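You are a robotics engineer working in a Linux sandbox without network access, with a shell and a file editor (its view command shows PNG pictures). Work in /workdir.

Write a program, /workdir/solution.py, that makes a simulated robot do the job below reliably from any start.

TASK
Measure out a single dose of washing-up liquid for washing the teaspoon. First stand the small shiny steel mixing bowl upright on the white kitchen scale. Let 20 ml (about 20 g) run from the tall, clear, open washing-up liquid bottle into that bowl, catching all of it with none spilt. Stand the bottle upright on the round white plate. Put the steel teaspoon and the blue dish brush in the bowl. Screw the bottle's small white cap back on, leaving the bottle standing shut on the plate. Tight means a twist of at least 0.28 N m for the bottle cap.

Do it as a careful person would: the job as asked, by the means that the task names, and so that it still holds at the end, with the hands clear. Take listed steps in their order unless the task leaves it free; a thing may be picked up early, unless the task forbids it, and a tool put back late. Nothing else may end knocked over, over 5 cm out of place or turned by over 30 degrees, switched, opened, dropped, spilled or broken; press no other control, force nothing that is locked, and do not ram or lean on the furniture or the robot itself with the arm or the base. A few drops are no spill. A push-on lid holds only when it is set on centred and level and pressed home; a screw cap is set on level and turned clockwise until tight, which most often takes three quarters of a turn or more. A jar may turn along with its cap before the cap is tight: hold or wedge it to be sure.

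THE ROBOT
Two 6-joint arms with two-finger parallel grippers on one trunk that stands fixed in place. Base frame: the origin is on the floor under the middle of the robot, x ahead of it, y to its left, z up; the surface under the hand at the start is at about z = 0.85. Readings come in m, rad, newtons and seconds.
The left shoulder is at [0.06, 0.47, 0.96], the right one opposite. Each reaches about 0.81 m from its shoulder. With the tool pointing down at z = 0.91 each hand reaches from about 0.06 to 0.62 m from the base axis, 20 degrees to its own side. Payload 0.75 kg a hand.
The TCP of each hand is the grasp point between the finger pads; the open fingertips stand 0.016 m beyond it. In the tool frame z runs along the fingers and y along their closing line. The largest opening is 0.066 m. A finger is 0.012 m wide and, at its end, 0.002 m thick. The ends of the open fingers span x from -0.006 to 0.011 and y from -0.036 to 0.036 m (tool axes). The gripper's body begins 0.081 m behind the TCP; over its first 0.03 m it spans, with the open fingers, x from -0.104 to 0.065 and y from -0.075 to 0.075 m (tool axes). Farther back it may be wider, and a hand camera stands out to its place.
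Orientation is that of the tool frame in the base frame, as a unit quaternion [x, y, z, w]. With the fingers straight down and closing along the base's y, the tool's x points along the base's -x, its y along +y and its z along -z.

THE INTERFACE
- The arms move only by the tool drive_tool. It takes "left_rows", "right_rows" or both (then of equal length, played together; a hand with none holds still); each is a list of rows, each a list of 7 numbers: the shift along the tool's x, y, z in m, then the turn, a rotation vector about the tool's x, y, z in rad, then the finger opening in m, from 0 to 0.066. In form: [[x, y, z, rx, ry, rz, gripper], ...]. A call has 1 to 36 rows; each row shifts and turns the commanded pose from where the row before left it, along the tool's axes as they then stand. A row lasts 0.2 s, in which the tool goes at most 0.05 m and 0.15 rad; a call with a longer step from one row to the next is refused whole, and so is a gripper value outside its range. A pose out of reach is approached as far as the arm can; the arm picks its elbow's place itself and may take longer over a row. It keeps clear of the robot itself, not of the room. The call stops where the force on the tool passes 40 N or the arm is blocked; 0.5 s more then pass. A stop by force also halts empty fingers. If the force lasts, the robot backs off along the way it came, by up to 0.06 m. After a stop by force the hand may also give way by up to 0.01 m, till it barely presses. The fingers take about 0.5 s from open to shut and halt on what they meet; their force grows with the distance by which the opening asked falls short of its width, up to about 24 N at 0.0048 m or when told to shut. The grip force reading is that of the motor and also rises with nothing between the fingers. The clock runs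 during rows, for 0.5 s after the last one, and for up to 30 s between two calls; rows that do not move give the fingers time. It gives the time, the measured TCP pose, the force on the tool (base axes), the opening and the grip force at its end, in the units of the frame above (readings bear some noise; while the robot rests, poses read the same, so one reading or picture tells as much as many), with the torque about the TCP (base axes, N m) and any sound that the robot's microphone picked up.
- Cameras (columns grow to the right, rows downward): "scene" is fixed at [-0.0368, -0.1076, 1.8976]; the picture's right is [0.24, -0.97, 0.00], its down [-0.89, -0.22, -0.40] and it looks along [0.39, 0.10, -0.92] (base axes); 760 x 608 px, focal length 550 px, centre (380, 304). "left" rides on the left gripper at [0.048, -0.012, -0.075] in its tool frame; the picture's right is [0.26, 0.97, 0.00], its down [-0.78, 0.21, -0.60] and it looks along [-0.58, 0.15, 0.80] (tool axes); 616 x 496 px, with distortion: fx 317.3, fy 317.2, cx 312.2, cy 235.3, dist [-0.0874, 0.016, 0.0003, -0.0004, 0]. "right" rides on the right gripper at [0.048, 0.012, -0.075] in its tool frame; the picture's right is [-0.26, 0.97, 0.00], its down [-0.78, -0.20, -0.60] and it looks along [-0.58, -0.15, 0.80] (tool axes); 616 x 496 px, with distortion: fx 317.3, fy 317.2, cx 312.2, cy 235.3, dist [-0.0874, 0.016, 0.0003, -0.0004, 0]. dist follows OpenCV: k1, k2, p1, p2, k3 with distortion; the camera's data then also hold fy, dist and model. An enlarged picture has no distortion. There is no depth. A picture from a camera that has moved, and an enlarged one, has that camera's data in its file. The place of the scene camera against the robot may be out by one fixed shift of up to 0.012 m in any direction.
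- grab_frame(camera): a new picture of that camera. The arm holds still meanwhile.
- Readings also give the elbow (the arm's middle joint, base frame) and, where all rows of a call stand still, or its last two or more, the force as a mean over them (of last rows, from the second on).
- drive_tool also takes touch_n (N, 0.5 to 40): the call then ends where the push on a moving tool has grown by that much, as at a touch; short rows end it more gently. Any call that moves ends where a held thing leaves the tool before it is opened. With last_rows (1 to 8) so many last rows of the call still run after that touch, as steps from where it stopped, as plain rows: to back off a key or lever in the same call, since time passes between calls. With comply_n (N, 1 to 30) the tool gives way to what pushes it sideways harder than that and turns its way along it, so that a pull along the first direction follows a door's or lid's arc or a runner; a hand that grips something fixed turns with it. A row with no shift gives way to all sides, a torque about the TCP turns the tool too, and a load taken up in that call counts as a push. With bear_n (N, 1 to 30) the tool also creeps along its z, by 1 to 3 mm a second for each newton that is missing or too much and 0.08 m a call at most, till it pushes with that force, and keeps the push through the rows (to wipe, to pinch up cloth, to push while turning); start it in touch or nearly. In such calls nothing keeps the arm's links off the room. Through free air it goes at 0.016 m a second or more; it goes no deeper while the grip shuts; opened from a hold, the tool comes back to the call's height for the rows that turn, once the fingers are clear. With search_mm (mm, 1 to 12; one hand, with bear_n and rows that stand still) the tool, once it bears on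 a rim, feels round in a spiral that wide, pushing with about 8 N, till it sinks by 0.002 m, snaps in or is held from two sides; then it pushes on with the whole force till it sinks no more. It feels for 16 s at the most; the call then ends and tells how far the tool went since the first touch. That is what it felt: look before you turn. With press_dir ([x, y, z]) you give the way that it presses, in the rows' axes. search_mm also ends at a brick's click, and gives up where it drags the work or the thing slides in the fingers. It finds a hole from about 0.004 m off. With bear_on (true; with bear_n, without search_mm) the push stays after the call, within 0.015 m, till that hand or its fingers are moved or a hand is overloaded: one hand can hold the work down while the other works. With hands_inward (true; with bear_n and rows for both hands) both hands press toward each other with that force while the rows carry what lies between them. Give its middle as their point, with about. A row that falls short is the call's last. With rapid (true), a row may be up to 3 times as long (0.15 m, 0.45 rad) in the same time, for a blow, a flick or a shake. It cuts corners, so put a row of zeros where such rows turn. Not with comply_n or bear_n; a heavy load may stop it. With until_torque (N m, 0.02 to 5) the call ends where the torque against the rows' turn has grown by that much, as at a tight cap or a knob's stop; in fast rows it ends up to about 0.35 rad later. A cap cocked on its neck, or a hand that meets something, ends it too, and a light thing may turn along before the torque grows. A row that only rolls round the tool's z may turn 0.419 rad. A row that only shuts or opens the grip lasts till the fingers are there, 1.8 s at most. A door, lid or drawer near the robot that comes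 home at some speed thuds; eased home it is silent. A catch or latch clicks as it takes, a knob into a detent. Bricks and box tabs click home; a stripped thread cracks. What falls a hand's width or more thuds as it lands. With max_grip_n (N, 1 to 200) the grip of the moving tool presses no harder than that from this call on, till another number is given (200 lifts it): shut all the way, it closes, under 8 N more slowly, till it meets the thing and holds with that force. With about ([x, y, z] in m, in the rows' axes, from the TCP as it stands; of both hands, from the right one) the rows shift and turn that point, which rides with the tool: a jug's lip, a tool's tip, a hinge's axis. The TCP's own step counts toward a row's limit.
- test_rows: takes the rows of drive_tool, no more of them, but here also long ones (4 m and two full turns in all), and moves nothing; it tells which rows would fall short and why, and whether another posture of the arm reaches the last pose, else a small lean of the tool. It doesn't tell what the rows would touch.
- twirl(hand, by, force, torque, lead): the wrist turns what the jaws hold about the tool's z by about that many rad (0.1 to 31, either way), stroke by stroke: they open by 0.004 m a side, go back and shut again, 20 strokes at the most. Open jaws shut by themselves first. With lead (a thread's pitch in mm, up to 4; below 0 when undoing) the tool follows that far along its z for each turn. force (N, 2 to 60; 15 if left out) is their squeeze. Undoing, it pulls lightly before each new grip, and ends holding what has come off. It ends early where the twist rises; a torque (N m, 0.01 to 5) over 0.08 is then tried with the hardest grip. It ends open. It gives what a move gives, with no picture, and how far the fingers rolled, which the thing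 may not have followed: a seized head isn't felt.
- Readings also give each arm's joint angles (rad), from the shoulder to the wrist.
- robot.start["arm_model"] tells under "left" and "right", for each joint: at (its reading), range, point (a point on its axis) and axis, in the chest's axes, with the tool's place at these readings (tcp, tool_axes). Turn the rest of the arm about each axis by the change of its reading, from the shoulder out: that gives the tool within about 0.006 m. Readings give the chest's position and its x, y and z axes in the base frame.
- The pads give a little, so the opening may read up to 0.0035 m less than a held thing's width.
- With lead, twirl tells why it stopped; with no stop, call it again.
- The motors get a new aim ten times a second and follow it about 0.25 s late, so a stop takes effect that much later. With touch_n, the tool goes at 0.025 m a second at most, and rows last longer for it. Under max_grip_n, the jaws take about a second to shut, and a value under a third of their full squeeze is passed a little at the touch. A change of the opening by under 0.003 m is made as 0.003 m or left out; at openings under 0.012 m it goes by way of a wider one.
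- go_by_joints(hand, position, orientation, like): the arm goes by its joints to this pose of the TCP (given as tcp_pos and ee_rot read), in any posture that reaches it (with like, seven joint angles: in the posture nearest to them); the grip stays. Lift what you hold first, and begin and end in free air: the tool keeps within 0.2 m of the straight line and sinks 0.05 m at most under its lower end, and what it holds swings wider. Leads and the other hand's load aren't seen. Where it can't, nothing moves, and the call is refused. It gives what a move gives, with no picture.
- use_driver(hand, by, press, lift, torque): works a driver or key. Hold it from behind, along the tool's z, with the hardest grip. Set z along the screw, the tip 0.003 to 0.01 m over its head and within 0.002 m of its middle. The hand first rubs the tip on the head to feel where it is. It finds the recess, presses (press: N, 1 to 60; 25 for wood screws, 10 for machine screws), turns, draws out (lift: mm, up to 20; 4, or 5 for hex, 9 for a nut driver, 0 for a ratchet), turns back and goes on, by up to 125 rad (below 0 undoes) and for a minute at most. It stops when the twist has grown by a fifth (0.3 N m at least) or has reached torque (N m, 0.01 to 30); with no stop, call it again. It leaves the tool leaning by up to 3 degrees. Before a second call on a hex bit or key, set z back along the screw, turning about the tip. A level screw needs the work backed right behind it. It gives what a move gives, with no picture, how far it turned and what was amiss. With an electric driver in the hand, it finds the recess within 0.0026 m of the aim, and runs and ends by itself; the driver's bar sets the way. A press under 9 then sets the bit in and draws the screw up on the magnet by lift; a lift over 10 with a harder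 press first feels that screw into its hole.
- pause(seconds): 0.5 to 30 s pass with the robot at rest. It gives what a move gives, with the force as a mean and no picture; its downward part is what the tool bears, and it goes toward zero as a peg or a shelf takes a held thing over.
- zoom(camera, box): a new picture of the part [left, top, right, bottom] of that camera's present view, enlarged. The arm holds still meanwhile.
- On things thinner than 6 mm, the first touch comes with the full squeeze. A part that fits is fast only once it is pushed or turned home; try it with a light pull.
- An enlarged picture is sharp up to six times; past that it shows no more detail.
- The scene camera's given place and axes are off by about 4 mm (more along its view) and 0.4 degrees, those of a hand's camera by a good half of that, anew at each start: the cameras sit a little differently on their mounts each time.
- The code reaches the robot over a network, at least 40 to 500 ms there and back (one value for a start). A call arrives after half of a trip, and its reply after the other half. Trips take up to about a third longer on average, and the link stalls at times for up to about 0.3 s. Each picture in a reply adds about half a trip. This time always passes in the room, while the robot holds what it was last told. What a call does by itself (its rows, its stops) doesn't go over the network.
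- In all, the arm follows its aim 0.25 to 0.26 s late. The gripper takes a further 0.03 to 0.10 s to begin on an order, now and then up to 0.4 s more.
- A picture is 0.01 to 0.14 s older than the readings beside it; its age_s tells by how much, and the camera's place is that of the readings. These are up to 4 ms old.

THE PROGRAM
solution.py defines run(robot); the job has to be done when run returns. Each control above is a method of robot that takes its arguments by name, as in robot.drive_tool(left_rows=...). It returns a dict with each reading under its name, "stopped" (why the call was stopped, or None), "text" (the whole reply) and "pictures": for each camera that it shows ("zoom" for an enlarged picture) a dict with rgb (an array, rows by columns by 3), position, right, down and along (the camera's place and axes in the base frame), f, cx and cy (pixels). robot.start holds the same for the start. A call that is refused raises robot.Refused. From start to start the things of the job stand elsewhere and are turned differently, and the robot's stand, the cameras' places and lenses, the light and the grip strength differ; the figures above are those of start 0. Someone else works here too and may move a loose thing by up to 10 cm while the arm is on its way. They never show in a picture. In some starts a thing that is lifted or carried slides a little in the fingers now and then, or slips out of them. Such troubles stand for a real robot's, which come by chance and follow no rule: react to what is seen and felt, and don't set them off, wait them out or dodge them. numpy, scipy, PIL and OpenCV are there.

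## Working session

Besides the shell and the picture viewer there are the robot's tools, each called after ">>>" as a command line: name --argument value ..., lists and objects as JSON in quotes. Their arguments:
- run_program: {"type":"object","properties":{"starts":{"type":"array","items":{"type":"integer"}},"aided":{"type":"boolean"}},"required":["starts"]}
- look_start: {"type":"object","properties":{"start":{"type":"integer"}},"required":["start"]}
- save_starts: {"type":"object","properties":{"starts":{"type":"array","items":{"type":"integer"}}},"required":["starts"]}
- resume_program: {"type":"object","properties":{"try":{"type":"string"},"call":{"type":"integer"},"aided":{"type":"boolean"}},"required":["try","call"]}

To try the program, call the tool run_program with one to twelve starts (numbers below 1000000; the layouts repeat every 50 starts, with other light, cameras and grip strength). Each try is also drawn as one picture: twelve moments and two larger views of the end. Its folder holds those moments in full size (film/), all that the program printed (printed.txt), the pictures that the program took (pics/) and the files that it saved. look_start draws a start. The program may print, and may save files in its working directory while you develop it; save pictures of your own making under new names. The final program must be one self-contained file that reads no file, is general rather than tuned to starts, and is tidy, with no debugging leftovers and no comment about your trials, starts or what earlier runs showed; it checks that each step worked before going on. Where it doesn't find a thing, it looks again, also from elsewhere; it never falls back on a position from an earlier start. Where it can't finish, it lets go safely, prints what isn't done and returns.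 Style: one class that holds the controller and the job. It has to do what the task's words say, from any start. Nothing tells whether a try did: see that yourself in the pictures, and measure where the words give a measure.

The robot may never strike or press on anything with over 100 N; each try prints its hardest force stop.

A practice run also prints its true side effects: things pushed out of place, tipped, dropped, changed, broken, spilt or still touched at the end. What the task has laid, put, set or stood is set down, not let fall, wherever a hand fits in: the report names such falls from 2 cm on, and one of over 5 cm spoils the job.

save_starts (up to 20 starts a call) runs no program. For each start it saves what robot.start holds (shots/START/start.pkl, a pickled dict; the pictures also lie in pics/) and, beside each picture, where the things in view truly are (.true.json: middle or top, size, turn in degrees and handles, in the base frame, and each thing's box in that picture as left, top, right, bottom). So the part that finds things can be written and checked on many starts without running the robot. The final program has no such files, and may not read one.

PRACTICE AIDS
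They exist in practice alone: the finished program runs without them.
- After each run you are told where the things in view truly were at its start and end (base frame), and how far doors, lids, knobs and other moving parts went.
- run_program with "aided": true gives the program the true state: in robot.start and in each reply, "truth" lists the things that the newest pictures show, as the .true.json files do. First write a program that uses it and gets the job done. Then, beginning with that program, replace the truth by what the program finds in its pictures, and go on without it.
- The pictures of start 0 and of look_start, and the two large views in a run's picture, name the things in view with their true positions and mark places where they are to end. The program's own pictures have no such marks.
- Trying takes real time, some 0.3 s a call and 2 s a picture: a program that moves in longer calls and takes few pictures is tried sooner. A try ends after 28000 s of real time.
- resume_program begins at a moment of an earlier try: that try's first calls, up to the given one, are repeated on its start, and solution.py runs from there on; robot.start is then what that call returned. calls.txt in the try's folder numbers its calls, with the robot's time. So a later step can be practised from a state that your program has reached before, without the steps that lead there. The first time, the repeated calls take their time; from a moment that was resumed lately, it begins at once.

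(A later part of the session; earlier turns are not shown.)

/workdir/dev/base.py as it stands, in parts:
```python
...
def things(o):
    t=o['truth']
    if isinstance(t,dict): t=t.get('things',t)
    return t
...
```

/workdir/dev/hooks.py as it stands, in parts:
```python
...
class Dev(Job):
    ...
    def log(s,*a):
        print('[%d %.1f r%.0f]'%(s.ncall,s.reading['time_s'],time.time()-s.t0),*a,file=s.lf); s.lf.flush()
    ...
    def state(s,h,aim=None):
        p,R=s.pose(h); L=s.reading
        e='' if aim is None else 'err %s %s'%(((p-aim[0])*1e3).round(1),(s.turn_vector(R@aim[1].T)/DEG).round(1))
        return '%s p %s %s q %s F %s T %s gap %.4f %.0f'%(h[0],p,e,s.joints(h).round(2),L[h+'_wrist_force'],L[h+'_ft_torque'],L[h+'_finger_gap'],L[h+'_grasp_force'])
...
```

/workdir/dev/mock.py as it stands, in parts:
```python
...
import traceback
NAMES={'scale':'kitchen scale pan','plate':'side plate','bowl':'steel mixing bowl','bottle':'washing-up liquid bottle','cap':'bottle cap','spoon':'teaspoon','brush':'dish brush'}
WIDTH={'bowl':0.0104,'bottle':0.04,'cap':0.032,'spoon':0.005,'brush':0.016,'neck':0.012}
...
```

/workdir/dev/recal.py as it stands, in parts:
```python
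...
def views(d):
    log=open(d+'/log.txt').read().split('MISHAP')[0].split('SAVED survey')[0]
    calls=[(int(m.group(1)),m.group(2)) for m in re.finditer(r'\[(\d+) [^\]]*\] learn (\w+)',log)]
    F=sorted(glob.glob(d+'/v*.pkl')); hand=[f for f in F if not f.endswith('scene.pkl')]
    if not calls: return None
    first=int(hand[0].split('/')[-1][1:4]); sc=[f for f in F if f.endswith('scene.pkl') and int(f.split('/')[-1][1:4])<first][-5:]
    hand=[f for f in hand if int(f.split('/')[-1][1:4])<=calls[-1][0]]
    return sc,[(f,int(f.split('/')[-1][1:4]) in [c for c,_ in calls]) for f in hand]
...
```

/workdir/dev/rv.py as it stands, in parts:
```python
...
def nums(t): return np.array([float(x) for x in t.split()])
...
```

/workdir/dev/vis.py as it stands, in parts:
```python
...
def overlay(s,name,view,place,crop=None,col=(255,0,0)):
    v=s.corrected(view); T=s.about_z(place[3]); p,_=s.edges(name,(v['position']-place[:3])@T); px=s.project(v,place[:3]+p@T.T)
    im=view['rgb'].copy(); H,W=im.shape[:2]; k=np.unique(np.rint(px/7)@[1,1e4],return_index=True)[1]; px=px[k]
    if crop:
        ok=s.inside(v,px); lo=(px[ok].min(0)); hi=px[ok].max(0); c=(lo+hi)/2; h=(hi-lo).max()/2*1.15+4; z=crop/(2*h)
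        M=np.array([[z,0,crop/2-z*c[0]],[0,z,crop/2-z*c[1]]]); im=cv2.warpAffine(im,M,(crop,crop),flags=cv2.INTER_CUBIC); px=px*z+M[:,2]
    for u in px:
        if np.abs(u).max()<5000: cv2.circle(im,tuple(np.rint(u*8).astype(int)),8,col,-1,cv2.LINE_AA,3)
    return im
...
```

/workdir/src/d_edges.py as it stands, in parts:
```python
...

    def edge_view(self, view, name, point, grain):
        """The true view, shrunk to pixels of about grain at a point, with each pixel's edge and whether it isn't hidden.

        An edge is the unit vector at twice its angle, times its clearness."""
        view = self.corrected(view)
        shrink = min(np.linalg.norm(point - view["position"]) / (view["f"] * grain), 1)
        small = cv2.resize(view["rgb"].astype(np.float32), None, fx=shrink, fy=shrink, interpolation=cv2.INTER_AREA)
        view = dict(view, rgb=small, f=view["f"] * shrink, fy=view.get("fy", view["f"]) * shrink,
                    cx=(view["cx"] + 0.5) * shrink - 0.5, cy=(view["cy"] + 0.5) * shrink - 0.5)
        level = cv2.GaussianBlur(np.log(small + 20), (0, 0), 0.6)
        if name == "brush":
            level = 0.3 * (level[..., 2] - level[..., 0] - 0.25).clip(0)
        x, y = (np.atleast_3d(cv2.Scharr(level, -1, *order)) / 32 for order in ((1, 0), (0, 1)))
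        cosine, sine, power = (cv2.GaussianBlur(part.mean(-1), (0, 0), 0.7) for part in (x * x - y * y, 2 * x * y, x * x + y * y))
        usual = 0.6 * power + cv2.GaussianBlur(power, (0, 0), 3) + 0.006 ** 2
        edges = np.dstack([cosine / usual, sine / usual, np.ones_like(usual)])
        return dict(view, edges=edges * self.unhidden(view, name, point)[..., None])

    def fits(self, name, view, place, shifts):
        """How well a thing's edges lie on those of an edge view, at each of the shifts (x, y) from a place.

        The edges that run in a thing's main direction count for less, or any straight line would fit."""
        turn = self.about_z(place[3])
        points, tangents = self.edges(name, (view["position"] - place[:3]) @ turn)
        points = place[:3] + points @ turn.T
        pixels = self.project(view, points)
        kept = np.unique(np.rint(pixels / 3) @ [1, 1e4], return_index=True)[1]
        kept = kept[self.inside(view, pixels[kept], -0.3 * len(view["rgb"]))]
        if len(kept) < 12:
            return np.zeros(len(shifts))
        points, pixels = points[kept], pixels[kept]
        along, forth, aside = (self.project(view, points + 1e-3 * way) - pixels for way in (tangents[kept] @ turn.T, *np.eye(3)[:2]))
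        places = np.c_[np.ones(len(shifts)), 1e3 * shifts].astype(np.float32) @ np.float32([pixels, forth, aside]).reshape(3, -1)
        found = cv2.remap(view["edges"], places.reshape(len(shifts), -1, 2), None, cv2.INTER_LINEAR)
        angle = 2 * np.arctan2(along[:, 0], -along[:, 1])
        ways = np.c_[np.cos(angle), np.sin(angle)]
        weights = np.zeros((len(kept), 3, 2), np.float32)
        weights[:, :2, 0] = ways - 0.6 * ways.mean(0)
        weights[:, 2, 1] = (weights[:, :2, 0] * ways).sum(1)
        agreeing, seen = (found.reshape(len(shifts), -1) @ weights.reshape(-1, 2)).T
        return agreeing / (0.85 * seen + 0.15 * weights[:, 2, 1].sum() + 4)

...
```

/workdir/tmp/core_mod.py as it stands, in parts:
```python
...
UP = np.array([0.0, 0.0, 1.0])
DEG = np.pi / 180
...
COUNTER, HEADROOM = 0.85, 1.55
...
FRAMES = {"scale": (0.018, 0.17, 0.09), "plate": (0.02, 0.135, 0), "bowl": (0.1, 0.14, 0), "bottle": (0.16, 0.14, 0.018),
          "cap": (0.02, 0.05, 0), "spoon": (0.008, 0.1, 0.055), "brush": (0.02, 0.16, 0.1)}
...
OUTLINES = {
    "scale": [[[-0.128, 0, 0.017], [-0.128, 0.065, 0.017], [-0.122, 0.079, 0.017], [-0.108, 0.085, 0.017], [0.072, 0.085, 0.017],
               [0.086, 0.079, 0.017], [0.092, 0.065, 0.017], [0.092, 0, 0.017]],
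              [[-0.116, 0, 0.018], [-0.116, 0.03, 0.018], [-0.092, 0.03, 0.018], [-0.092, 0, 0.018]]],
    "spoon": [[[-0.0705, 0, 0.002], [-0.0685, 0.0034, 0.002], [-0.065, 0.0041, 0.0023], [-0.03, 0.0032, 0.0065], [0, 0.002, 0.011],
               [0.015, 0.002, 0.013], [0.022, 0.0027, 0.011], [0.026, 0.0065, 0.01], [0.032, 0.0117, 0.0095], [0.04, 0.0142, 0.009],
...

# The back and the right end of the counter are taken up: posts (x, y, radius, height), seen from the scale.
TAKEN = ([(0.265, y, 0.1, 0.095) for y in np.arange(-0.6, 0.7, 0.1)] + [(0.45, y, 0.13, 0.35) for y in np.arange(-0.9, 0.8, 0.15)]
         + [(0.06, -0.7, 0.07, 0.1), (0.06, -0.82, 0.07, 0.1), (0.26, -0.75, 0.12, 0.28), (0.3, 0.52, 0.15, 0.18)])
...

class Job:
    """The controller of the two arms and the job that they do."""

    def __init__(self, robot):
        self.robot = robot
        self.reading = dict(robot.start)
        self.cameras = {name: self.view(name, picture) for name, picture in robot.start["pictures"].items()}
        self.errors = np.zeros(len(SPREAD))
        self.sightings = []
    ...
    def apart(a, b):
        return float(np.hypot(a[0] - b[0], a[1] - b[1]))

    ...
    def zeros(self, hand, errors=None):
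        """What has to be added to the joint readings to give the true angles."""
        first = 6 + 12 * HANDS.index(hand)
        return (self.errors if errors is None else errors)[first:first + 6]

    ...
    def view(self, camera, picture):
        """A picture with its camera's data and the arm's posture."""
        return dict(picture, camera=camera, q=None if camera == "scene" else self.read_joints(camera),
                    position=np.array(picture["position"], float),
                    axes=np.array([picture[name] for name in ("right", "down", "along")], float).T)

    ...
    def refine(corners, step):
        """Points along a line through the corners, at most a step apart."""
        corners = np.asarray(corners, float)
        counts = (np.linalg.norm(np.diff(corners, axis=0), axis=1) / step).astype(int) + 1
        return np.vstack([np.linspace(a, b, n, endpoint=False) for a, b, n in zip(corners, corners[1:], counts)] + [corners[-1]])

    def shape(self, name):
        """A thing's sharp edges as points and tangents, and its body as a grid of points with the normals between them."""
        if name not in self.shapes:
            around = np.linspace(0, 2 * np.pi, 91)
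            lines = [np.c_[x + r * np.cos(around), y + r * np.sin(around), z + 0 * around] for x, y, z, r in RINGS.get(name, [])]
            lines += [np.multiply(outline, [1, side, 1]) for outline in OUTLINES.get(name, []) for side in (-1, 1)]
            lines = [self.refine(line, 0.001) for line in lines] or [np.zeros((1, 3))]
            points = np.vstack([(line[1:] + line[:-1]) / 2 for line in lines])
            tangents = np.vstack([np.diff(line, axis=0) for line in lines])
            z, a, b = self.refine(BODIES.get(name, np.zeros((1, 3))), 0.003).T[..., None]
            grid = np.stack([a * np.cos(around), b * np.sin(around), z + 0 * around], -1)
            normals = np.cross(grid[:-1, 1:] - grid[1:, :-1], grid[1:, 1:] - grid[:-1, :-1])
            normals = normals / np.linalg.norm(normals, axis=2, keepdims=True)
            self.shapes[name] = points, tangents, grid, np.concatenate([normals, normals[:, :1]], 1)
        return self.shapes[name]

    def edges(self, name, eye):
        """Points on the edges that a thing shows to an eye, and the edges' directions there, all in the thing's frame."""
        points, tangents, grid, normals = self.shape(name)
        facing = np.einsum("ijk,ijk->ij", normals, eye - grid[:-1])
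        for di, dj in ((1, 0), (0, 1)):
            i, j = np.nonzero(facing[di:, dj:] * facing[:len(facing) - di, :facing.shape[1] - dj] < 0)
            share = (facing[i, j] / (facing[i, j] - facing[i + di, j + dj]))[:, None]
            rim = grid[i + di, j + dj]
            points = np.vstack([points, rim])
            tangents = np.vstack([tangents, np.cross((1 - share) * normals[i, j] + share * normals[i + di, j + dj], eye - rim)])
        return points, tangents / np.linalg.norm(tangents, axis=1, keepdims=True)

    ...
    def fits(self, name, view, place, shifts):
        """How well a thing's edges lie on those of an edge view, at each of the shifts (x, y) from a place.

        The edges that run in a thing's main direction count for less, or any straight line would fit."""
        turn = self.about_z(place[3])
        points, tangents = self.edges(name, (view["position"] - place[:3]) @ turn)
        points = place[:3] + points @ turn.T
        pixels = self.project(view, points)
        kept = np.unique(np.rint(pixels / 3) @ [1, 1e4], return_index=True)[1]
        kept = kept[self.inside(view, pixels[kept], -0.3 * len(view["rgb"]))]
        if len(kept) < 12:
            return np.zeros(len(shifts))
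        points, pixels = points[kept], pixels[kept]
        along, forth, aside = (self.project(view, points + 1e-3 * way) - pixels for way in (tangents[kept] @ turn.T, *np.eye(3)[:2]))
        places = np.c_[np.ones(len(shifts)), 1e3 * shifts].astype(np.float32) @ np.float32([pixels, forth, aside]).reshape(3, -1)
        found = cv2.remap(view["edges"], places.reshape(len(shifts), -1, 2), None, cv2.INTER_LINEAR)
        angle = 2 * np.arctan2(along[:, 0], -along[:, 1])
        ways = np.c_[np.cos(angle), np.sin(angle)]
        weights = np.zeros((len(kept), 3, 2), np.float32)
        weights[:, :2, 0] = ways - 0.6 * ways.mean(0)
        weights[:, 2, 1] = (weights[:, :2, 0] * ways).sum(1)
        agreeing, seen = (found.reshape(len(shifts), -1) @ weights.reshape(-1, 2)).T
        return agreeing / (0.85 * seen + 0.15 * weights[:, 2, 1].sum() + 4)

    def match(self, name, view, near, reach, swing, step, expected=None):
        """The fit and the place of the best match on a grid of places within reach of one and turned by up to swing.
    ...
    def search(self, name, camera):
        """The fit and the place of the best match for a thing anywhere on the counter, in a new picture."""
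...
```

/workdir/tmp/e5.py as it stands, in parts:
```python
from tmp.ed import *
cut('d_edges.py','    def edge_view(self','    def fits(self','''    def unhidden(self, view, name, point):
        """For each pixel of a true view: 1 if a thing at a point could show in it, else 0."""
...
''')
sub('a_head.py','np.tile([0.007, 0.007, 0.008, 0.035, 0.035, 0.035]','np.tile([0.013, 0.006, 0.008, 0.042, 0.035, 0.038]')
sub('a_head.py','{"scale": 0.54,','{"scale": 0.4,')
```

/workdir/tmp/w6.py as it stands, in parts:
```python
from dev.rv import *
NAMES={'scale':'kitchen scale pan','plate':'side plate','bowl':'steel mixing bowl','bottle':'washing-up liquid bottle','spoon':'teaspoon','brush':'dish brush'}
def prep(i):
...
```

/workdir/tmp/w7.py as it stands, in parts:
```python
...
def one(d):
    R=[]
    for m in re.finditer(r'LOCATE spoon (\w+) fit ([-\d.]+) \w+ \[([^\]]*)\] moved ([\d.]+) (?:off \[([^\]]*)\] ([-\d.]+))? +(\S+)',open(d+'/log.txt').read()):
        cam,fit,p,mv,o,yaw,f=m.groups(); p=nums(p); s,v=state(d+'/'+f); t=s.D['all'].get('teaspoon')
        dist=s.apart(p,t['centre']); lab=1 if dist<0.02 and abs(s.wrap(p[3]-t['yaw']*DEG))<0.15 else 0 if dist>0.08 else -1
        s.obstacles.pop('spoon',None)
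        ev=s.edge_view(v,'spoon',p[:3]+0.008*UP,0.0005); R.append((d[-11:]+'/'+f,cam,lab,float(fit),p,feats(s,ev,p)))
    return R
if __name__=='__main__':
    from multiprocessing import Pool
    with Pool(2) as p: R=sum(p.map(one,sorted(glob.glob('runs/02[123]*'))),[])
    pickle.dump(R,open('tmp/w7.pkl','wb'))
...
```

```bash
cd /workdir && cat > tmp/e6.py <<'EOF'
from tmp.ed import *
sub('d_edges.py','''    def edge_view(self, view, name, point, grain):
        """The true view, shrunk to pixels of about grain at a point, with each pixel's edge and whether it isn't hidden.

        An edge is the unit vector at twice its angle, times its clearness."""''','''    def edge_view(self, view, name, point, grain, doubt=0.15):
        """The true view, shrunk to pixels of about grain at a point, with each pixel's edge and whether it isn't hidden.

        An edge is the unit vector at twice its angle, times its clearness. A thing's hidden edges count against it by doubt."""''')
sub('d_edges.py','return dict(view, edges=edges * self','return dict(view, doubt=doubt, edges=edges * self')
sub('d_edges.py','return agreeing / (0.85 * seen + 0.15 * weights[:, 2, 1].sum() + 4)','return agreeing / (seen + view["doubt"] * (weights[:, 2, 1].sum() - seen) + 4)')
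EOF
./py tmp/e6.py; cat > tmp/w8.py <<'EOF'
from dev.rv import *
NAMES={'scale':'kitchen scale pan','plate':'side plate','bowl':'steel mixing bowl','bottle':'washing-up liquid bottle','cap':'bottle cap','spoon':'teaspoon','brush':'dish brush'}
def one(d):
    R=[]; seen=set(); L=open(d+'/log.txt').read().split('\n'); insearch=False
    for l in L:
        if 'SEARCH' in l: insearch=True; continue
        m=re.search(r'LOCATE (\w+) (\w+) fit ([-\d.]+) \w+ \[([^\]]*)\] moved ([\d.]+) (?:off \[([^\]]*)\])?.* (v\d+_\w+.pkl)',l)
        if not m:
            insearch=False; continue
        n,cam,fit,p,mv,o,f=m.groups(); p=nums(p); key=(n,cam,fit,round(p[0],2),round(p[1],2))
        if key in seen or float(fit)<0.3: continue
        seen.add(key); s,v=state(d+'/'+f); t=s.D['truth'].get(NAMES[n]) or s.D['all'].get(NAMES[n])
        if n=='cap':
            b=s.D['all'].get(NAMES['bottle']); sc=s.D['all'][NAMES['scale']]['top']; c=[t['centre']] if t else []; c+=[b['centre'],[sc[0],sc[1]-0.3]]; dist=min(s.apart(p,x) for x in c)
        elif t is None: continue
        else: dist=s.apart(p,t.get('centre') or t['top'])
        lab=1 if dist<0.022 else 0 if dist>0.05 else -1
        g=0.0005 if n=='spoon' else 0.0006
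        ev=s.edge_view(v,n,p[:3]+FRAMES[n][0]*UP,g); R.append((d[-11:]+'/'+f,n,cam,lab,insearch,[float(s.fits(n,dict(ev,doubt=x),p,np.zeros((1,2)))[0]) for x in(0.15,0.5,1)]))
    return R
if __name__=='__main__':
    from multiprocessing import Pool
    with Pool(2) as p: R=sum(p.map(one,sorted(glob.glob('runs/02[123]*'))),[])
    pickle.dump(R,open('tmp/w8.pkl','wb'))
    for n in NAMES:
      for k in range(3):
        T=np.sort([r[5][k] for r in R if r[1]==n and r[3]==1 and (r[2]=='scene' or r[4])]); F=np.sort([r[5][k] for r in R if r[1]==n and r[3]==0 and r[4]])[::-1]
        print(n,k,len(T),T[:8].round(2),'p10 %.2f med %.2f'%(np.percentile(T,10),np.median(T)),'| false',len(F),F[:6].round(2))
EOF
./py tmp/w8.py
```

```text
scale 0 80 [0.43 0.52 0.53 0.64 0.68 0.68 0.68 0.71] p10 0.71 med 0.86 | false 0 []
scale 1 80 [0.39 0.52 0.53 0.64 0.68 0.68 0.68 0.71] p10 0.71 med 0.85 | false 0 []
scale 2 80 [0.34 0.52 0.53 0.64 0.67 0.68 0.68 0.68] p10 0.71 med 0.85 | false 0 []
plate 0 214 [0.52 0.52 0.52 0.56 0.58 0.6  0.61 0.61] p10 0.69 med 0.86 | false 0 []
plate 1 214 [0.48 0.48 0.52 0.52 0.52 0.54 0.56 0.57] p10 0.64 med 0.83 | false 0 []
plate 2 214 [0.32 0.33 0.46 0.47 0.48 0.49 0.5  0.52] p10 0.57 med 0.79 | false 0 []
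bowl 0 198 [0.5  0.5  0.5  0.51 0.52 0.52 0.52 0.52] p10 0.59 med 0.72 | false 6 [0.33 0.3  0.3  0.06 0.   0.  ]
bowl 1 198 [0.4  0.41 0.41 0.43 0.47 0.47 0.48 0.49] p10 0.53 med 0.71 | false 6 [0.27 0.27 0.26 0.03 0.   0.  ]
bowl 2 198 [0.3  0.31 0.32 0.35 0.37 0.38 0.39 0.39] p10 0.47 med 0.70 | false 6 [0.24 0.22 0.21 0.02 0.   0.  ]
bottle 0 300 [0.3  0.33 0.33 0.35 0.37 0.37 0.38 0.38] p10 0.50 med 0.61 | false 59 [0.53 0.51 0.51 0.49 0.48 0.47]
bottle 1 300 [0.28 0.28 0.29 0.29 0.3  0.31 0.31 0.32] p10 0.46 med 0.60 | false 59 [0.45 0.43 0.42 0.41 0.4  0.39]
bottle 2 300 [0.19 0.19 0.2  0.23 0.23 0.25 0.25 0.27] p10 0.38 med 0.59 | false 59 [0.37 0.34 0.34 0.33 0.33 0.32]
cap 0 63 [0.   0.26 0.29 0.61 0.62 0.64 0.64 0.65] p10 0.64 med 0.74 | false 3 [0.28 0.27 0.  ]
cap 1 63 [0.   0.15 0.16 0.61 0.62 0.64 0.64 0.65] p10 0.64 med 0.74 | false 3 [0.18 0.15 0.  ]
cap 2 63 [0.   0.09 0.1  0.61 0.62 0.64 0.64 0.65] p10 0.64 med 0.74 | false 3 [0.13 0.09 0.  ]
spoon 0 60 [0.32 0.36 0.46 0.47 0.5  0.51 0.59 0.59] p10 0.58 med 0.65 | false 193 [0.55 0.54 0.53 0.53 0.52 0.52]
spoon 1 60 [0.17 0.21 0.46 0.47 0.5  0.5  0.59 0.59] p10 0.58 med 0.65 | false 193 [0.42 0.42 0.41 0.41 0.41 0.41]
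spoon 2 60 [0.1  0.13 0.46 0.47 0.48 0.5  0.59 0.59] p10 0.58 med 0.65 | false 193 [0.41 0.41 0.41 0.4  0.39 0.39]
brush 0 52 [0.39 0.59 0.63 0.64 0.64 0.65 0.65 0.66] p10 0.65 med 0.73 | false 0 []
brush 1 52 [0.19 0.59 0.61 0.63 0.64 0.64 0.65 0.65] p10 0.64 med 0.73 | false 0 []
brush 2 52 [0.11 0.56 0.59 0.63 0.64 0.64 0.65 0.65] p10 0.64 med 0.73 | false 0 []
```

```bash
cd /workdir && cat > tmp/e7.py <<'EOF'
from tmp.ed import *
sub('a_head.py','''
# The back and the right end''','''# Lines (x, half width, z) along which no edge runs on, as it does with longer things.
CLEAR = {"spoon": [[[-0.11, 0.004, 0.002], [-0.077, 0.004, 0.002]], [[0.076, 0.003, 0.01], [0.1, 0.003, 0.01]],
                   [[-0.03, 0.014, 0.009], [0.015, 0.014, 0.009]]]}

# The back and the right end''')
sub('d_edges.py','''        """A thing's sharp edges as points and tangents, and its body as a grid of points with the normals between them."""''','''        """A thing's sharp edges as points, tangents and signs, and its body as a grid of points with the normals between them."""''')
sub('d_edges.py','''            lines += [np.multiply(outline, [1, side, 1]) for outline in OUTLINES.get(name, []) for side in (-1, 1)]
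            lines = [self.refine(line, 0.001) for line in lines] or [np.zeros((1, 3))]
''','''            outlines, clear = ([np.multiply(line, [1, side, 1]) for line in table.get(name, []) for side in (-1, 1)]
                               for table in (OUTLINES, CLEAR))
            lines = [self.refine(line, 0.001) for line in lines + outlines + clear]
            signs = np.concatenate([np.full(len(line) - 1, k < len(lines) - len(clear)) for k, line in enumerate(lines)])
''')
sub('d_edges.py','self.shapes[name] = points, tangents, grid,','self.shapes[name] = points, tangents, signs, grid,')
sub('d_edges.py','points, tangents, grid, normals = self.shape(name)','points, tangents, signs, grid, normals = self.shape(name)')
sub('d_edges.py','return points, tangents / np.linalg.norm(tangents, axis=1, keepdims=True)','return points, tangents / np.linalg.norm(tangents, axis=1, keepdims=True), np.r_[signs, np.ones(len(points) - len(signs), bool)]')
sub('d_edges.py','points, tangents = self.edges(name,','points, tangents, signs = self.edges(name,')
sub('d_edges.py','''        weights[:, :2, 0] = ways - 0.6 * ways.mean(0)
        weights[:, 2, 1] = (weights[:, :2, 0] * ways).sum(1)
''','''        own = signs[kept]
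        if own.sum()<12: return np.zeros(len(shifts))
        weights[:, :2, 0] = np.where(own[:, None], ways - MAIN * ways[own].mean(0), -NEG * ways)
        weights[:, 2, 1] = (weights[:, :2, 0] * ways).sum(1) * own
''')
sub('a_head.py','class Job:','MAIN, NEG = 0.6, 0.5\nclass Job:')
EOF
cp -r src tmp/src_pre_neg; ./py tmp/e7.py; sed -i 's/p,_=s.edges(name/p,_,_=s.edges(name/' dev/vis.py; cat > tmp/w9.py <<'EOF'
from dev.recal import *
import core_mod
def coarse(s,view,W,grain,xs,ys):
    name='spoon'
    edges = s.edge_view(view, name, np.array([0.4, W[1], COUNTER + FRAMES[name][0]]), grain, 1)
    L=sorted([s.match(name, edges, np.array([x, y, COUNTER, 0]), 0.065, np.pi, 1.5 * grain) for x in xs for y in ys],key=lambda m:-m[0])
    far=[(f,p) for f,p in L if s.apart(p,W)>0.05]
    return s.match(name,edges,W,0.018,0.1,1.5*grain)[0],far[0][0]
def one(d):
    sc,_=views(d); F=[f for f in sorted(glob.glob(d+'/v*scene.pkl')) if 'brush' in P(f)['found']]
    s,_=state(F[0]); s.obstacles.pop('spoon',None); t=P(sc[0])['all']['teaspoon']; W=np.r_[t['centre'][:2],COUNTER,t['yaw']*DEG]
    tile=P(sc[4] if W[1]>0 else sc[3])['view']; whole=P(sc[0])['view']; out=[]
    for main,neg in((0.6,0),(0.6,0.5),(0.3,0.8)):
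        core_mod.MAIN,core_mod.NEG=main,neg
        out+=coarse(s,whole,W,0.002,(0.28,0.41,0.54,0.67),(-0.43,-0.04,0.09,0.35,0.48))
        out+=coarse(s,tile,W,0.0015,(0.28,0.41,0.67),np.sign(W[1])*np.array([0.06,0.19,0.32]))
    return d[-11:],out
if __name__=='__main__':
    from multiprocessing import Pool
    L=[d for d in sorted(glob.glob('/workdir/runs/02[23]*')) if views(d) and d[-2:]!='14']
    with Pool(2) as p: R=p.map(one,L)
    X=np.array([r[1] for r in R])
    for r in R: print(r[0],np.round(r[1],2))
    print('margin min',(X[:,::2]-X[:,1::2]).min(0),'mean',(X[:,::2]-X[:,1::2]).mean(0))
EOF
time ./py tmp/w9.py
```

```text
022_start10 [0.49 0.39 0.6  0.34 0.48 0.33 0.58 0.31 0.48 0.39 0.59 0.34]
022_start11 [0.48 0.38 0.62 0.32 0.46 0.38 0.6  0.28 0.45 0.42 0.6  0.34]
022_start16 [0.58 0.38 0.58 0.35 0.58 0.38 0.58 0.39 0.59 0.42 0.59 0.39]
022_start24 [0.36 0.44 0.35 0.36 0.34 0.33 0.35 0.39 0.34 0.37 0.37 0.37]
022_start25 [0.49 0.34 0.51 0.35 0.52 0.31 0.5  0.32 0.53 0.36 0.52 0.36]
/022_start3 [0.56 0.42 0.54 0.37 0.58 0.37 0.55 0.3  0.61 0.4  0.58 0.36]
022_start34 [0.63 0.43 0.62 0.38 0.61 0.38 0.62 0.34 0.62 0.38 0.63 0.37]
022_start36 [0.39 0.46 0.39 0.37 0.34 0.39 0.4  0.37 0.35 0.49 0.41 0.4 ]
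022_start68 [0.62 0.37 0.63 0.38 0.63 0.32 0.64 0.32 0.65 0.37 0.68 0.36]
/022_start7 [0.46 0.36 0.48 0.32 0.44 0.35 0.49 0.33 0.45 0.39 0.5  0.38]
022_start78 [0.57 0.36 0.64 0.34 0.55 0.37 0.62 0.27 0.55 0.4  0.61 0.3 ]
/022_start8 [0.48 0.39 0.5  0.34 0.46 0.36 0.45 0.33 0.5  0.43 0.46 0.37]
023_start12 [0.59 0.42 0.54 0.34 0.56 0.37 0.49 0.3  0.57 0.42 0.51 0.33]
023_start15 [0.41 0.43 0.42 0.36 0.37 0.35 0.42 0.42 0.36 0.42 0.42 0.4 ]
/023_start2 [0.45 0.35 0.56 0.35 0.43 0.35 0.55 0.32 0.43 0.39 0.55 0.37]
023_start20 [0.61 0.45 0.58 0.29 0.56 0.41 0.54 0.27 0.56 0.43 0.53 0.3 ]
023_start21 [0.56 0.42 0.49 0.38 0.5  0.37 0.48 0.41 0.51 0.43 0.5  0.4 ]
023_start24 [0.37 0.45 0.34 0.36 0.34 0.33 0.34 0.37 0.34 0.37 0.36 0.37]
023_start36 [0.4  0.44 0.39 0.4  0.36 0.38 0.39 0.39 0.36 0.47 0.4  0.39]
/023_start4 [0.52 0.42 0.57 0.28 0.53 0.39 0.58 0.32 0.57 0.43 0.6  0.34]
/023_start5 [0.48 0.4  0.53 0.39 0.44 0.35 0.5  0.43 0.47 0.38 0.54 0.39]
/023_start9 [0.65 0.39 0.64 0.3  0.64 0.35 0.61 0.28 0.64 0.37 0.62 0.31]
margin min [-0.0843 -0.0189 -0.047  -0.0455 -0.1451 -0.0132] mean [0.1027 0.173  0.1261 0.1735 0.0908 0.1638]
real	5m45.166s
user	10m59.461s
sys	0m5.493s
```

```bash
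cd /workdir && ls && wc -l src/* && diff -r src tmp/src_pre_neg | head -120
```

```text
__pycache__
dev
mk.sh
mo.py
pics
py
runs
shots
solution.py
src
start0
tmp
tools_mont.py
  143 src/a_head.py
  388 src/b_motion.py
  258 src/c_camera.py
  124 src/d_edges.py
  141 src/d_finding.py
   95 src/e_handling.py
  488 src/f_job.py
    4 src/z_run.py
 1641 total
diff -r src/a_head.py tmp/src_pre_neg/a_head.py
87,89d86
< # Lines (x, half width, z) along which no edge runs on, as it does with longer things.
< CLEAR = {"spoon": [[[-0.11, 0.004, 0.002], [-0.077, 0.004, 0.002]], [[0.076, 0.003, 0.01], [0.1, 0.003, 0.01]],
<                    [[-0.03, 0.014, 0.009], [0.015, 0.014, 0.009]]]}
119d115
< MAIN, NEG = 0.6, 0.5
diff -r src/d_edges.py tmp/src_pre_neg/d_edges.py
11c11
<         """A thing's sharp edges as points, tangents and signs, and its body as a grid of points with the normals between them."""
---
>         """A thing's sharp edges as points and tangents, and its body as a grid of points with the normals between them."""
15,18c15,16
<             outlines, clear = ([np.multiply(line, [1, side, 1]) for line in table.get(name, []) for side in (-1, 1)]
<                                for table in (OUTLINES, CLEAR))
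<             lines = [self.refine(line, 0.001) for line in lines + outlines + clear]
<             signs = np.concatenate([np.full(len(line) - 1, k < len(lines) - len(clear)) for k, line in enumerate(lines)])
---
>             lines += [np.multiply(outline, [1, side, 1]) for outline in OUTLINES.get(name, []) for side in (-1, 1)]
>             lines = [self.refine(line, 0.001) for line in lines] or [np.zeros((1, 3))]
25c23
<             self.shapes[name] = points, tangents, signs, grid, np.concatenate([normals, normals[:, :1]], 1)
---
>             self.shapes[name] = points, tangents, grid, np.concatenate([normals, normals[:, :1]], 1)
30c28
<         points, tangents, signs, grid, normals = self.shape(name)
---
>         points, tangents, grid, normals = self.shape(name)
38c36
<         return points, tangents / np.linalg.norm(tangents, axis=1, keepdims=True), np.r_[signs, np.ones(len(points) - len(signs), bool)]
---
>         return points, tangents / np.linalg.norm(tangents, axis=1, keepdims=True)
87c85
<         points, tangents, signs = self.edges(name, (view["position"] - place[:3]) @ turn)
---
>         points, tangents = self.edges(name, (view["position"] - place[:3]) @ turn)
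101,104c99,100
<         own = signs[kept]
<         if own.sum()<12: return np.zeros(len(shifts))
<         weights[:, :2, 0] = np.where(own[:, None], ways - MAIN * ways[own].mean(0), -NEG * ways)
<         weights[:, 2, 1] = (weights[:, :2, 0] * ways).sum(1) * own
---
>         weights[:, :2, 0] = ways - 0.6 * ways.mean(0)
>         weights[:, 2, 1] = (weights[:, :2, 0] * ways).sum(1)
```

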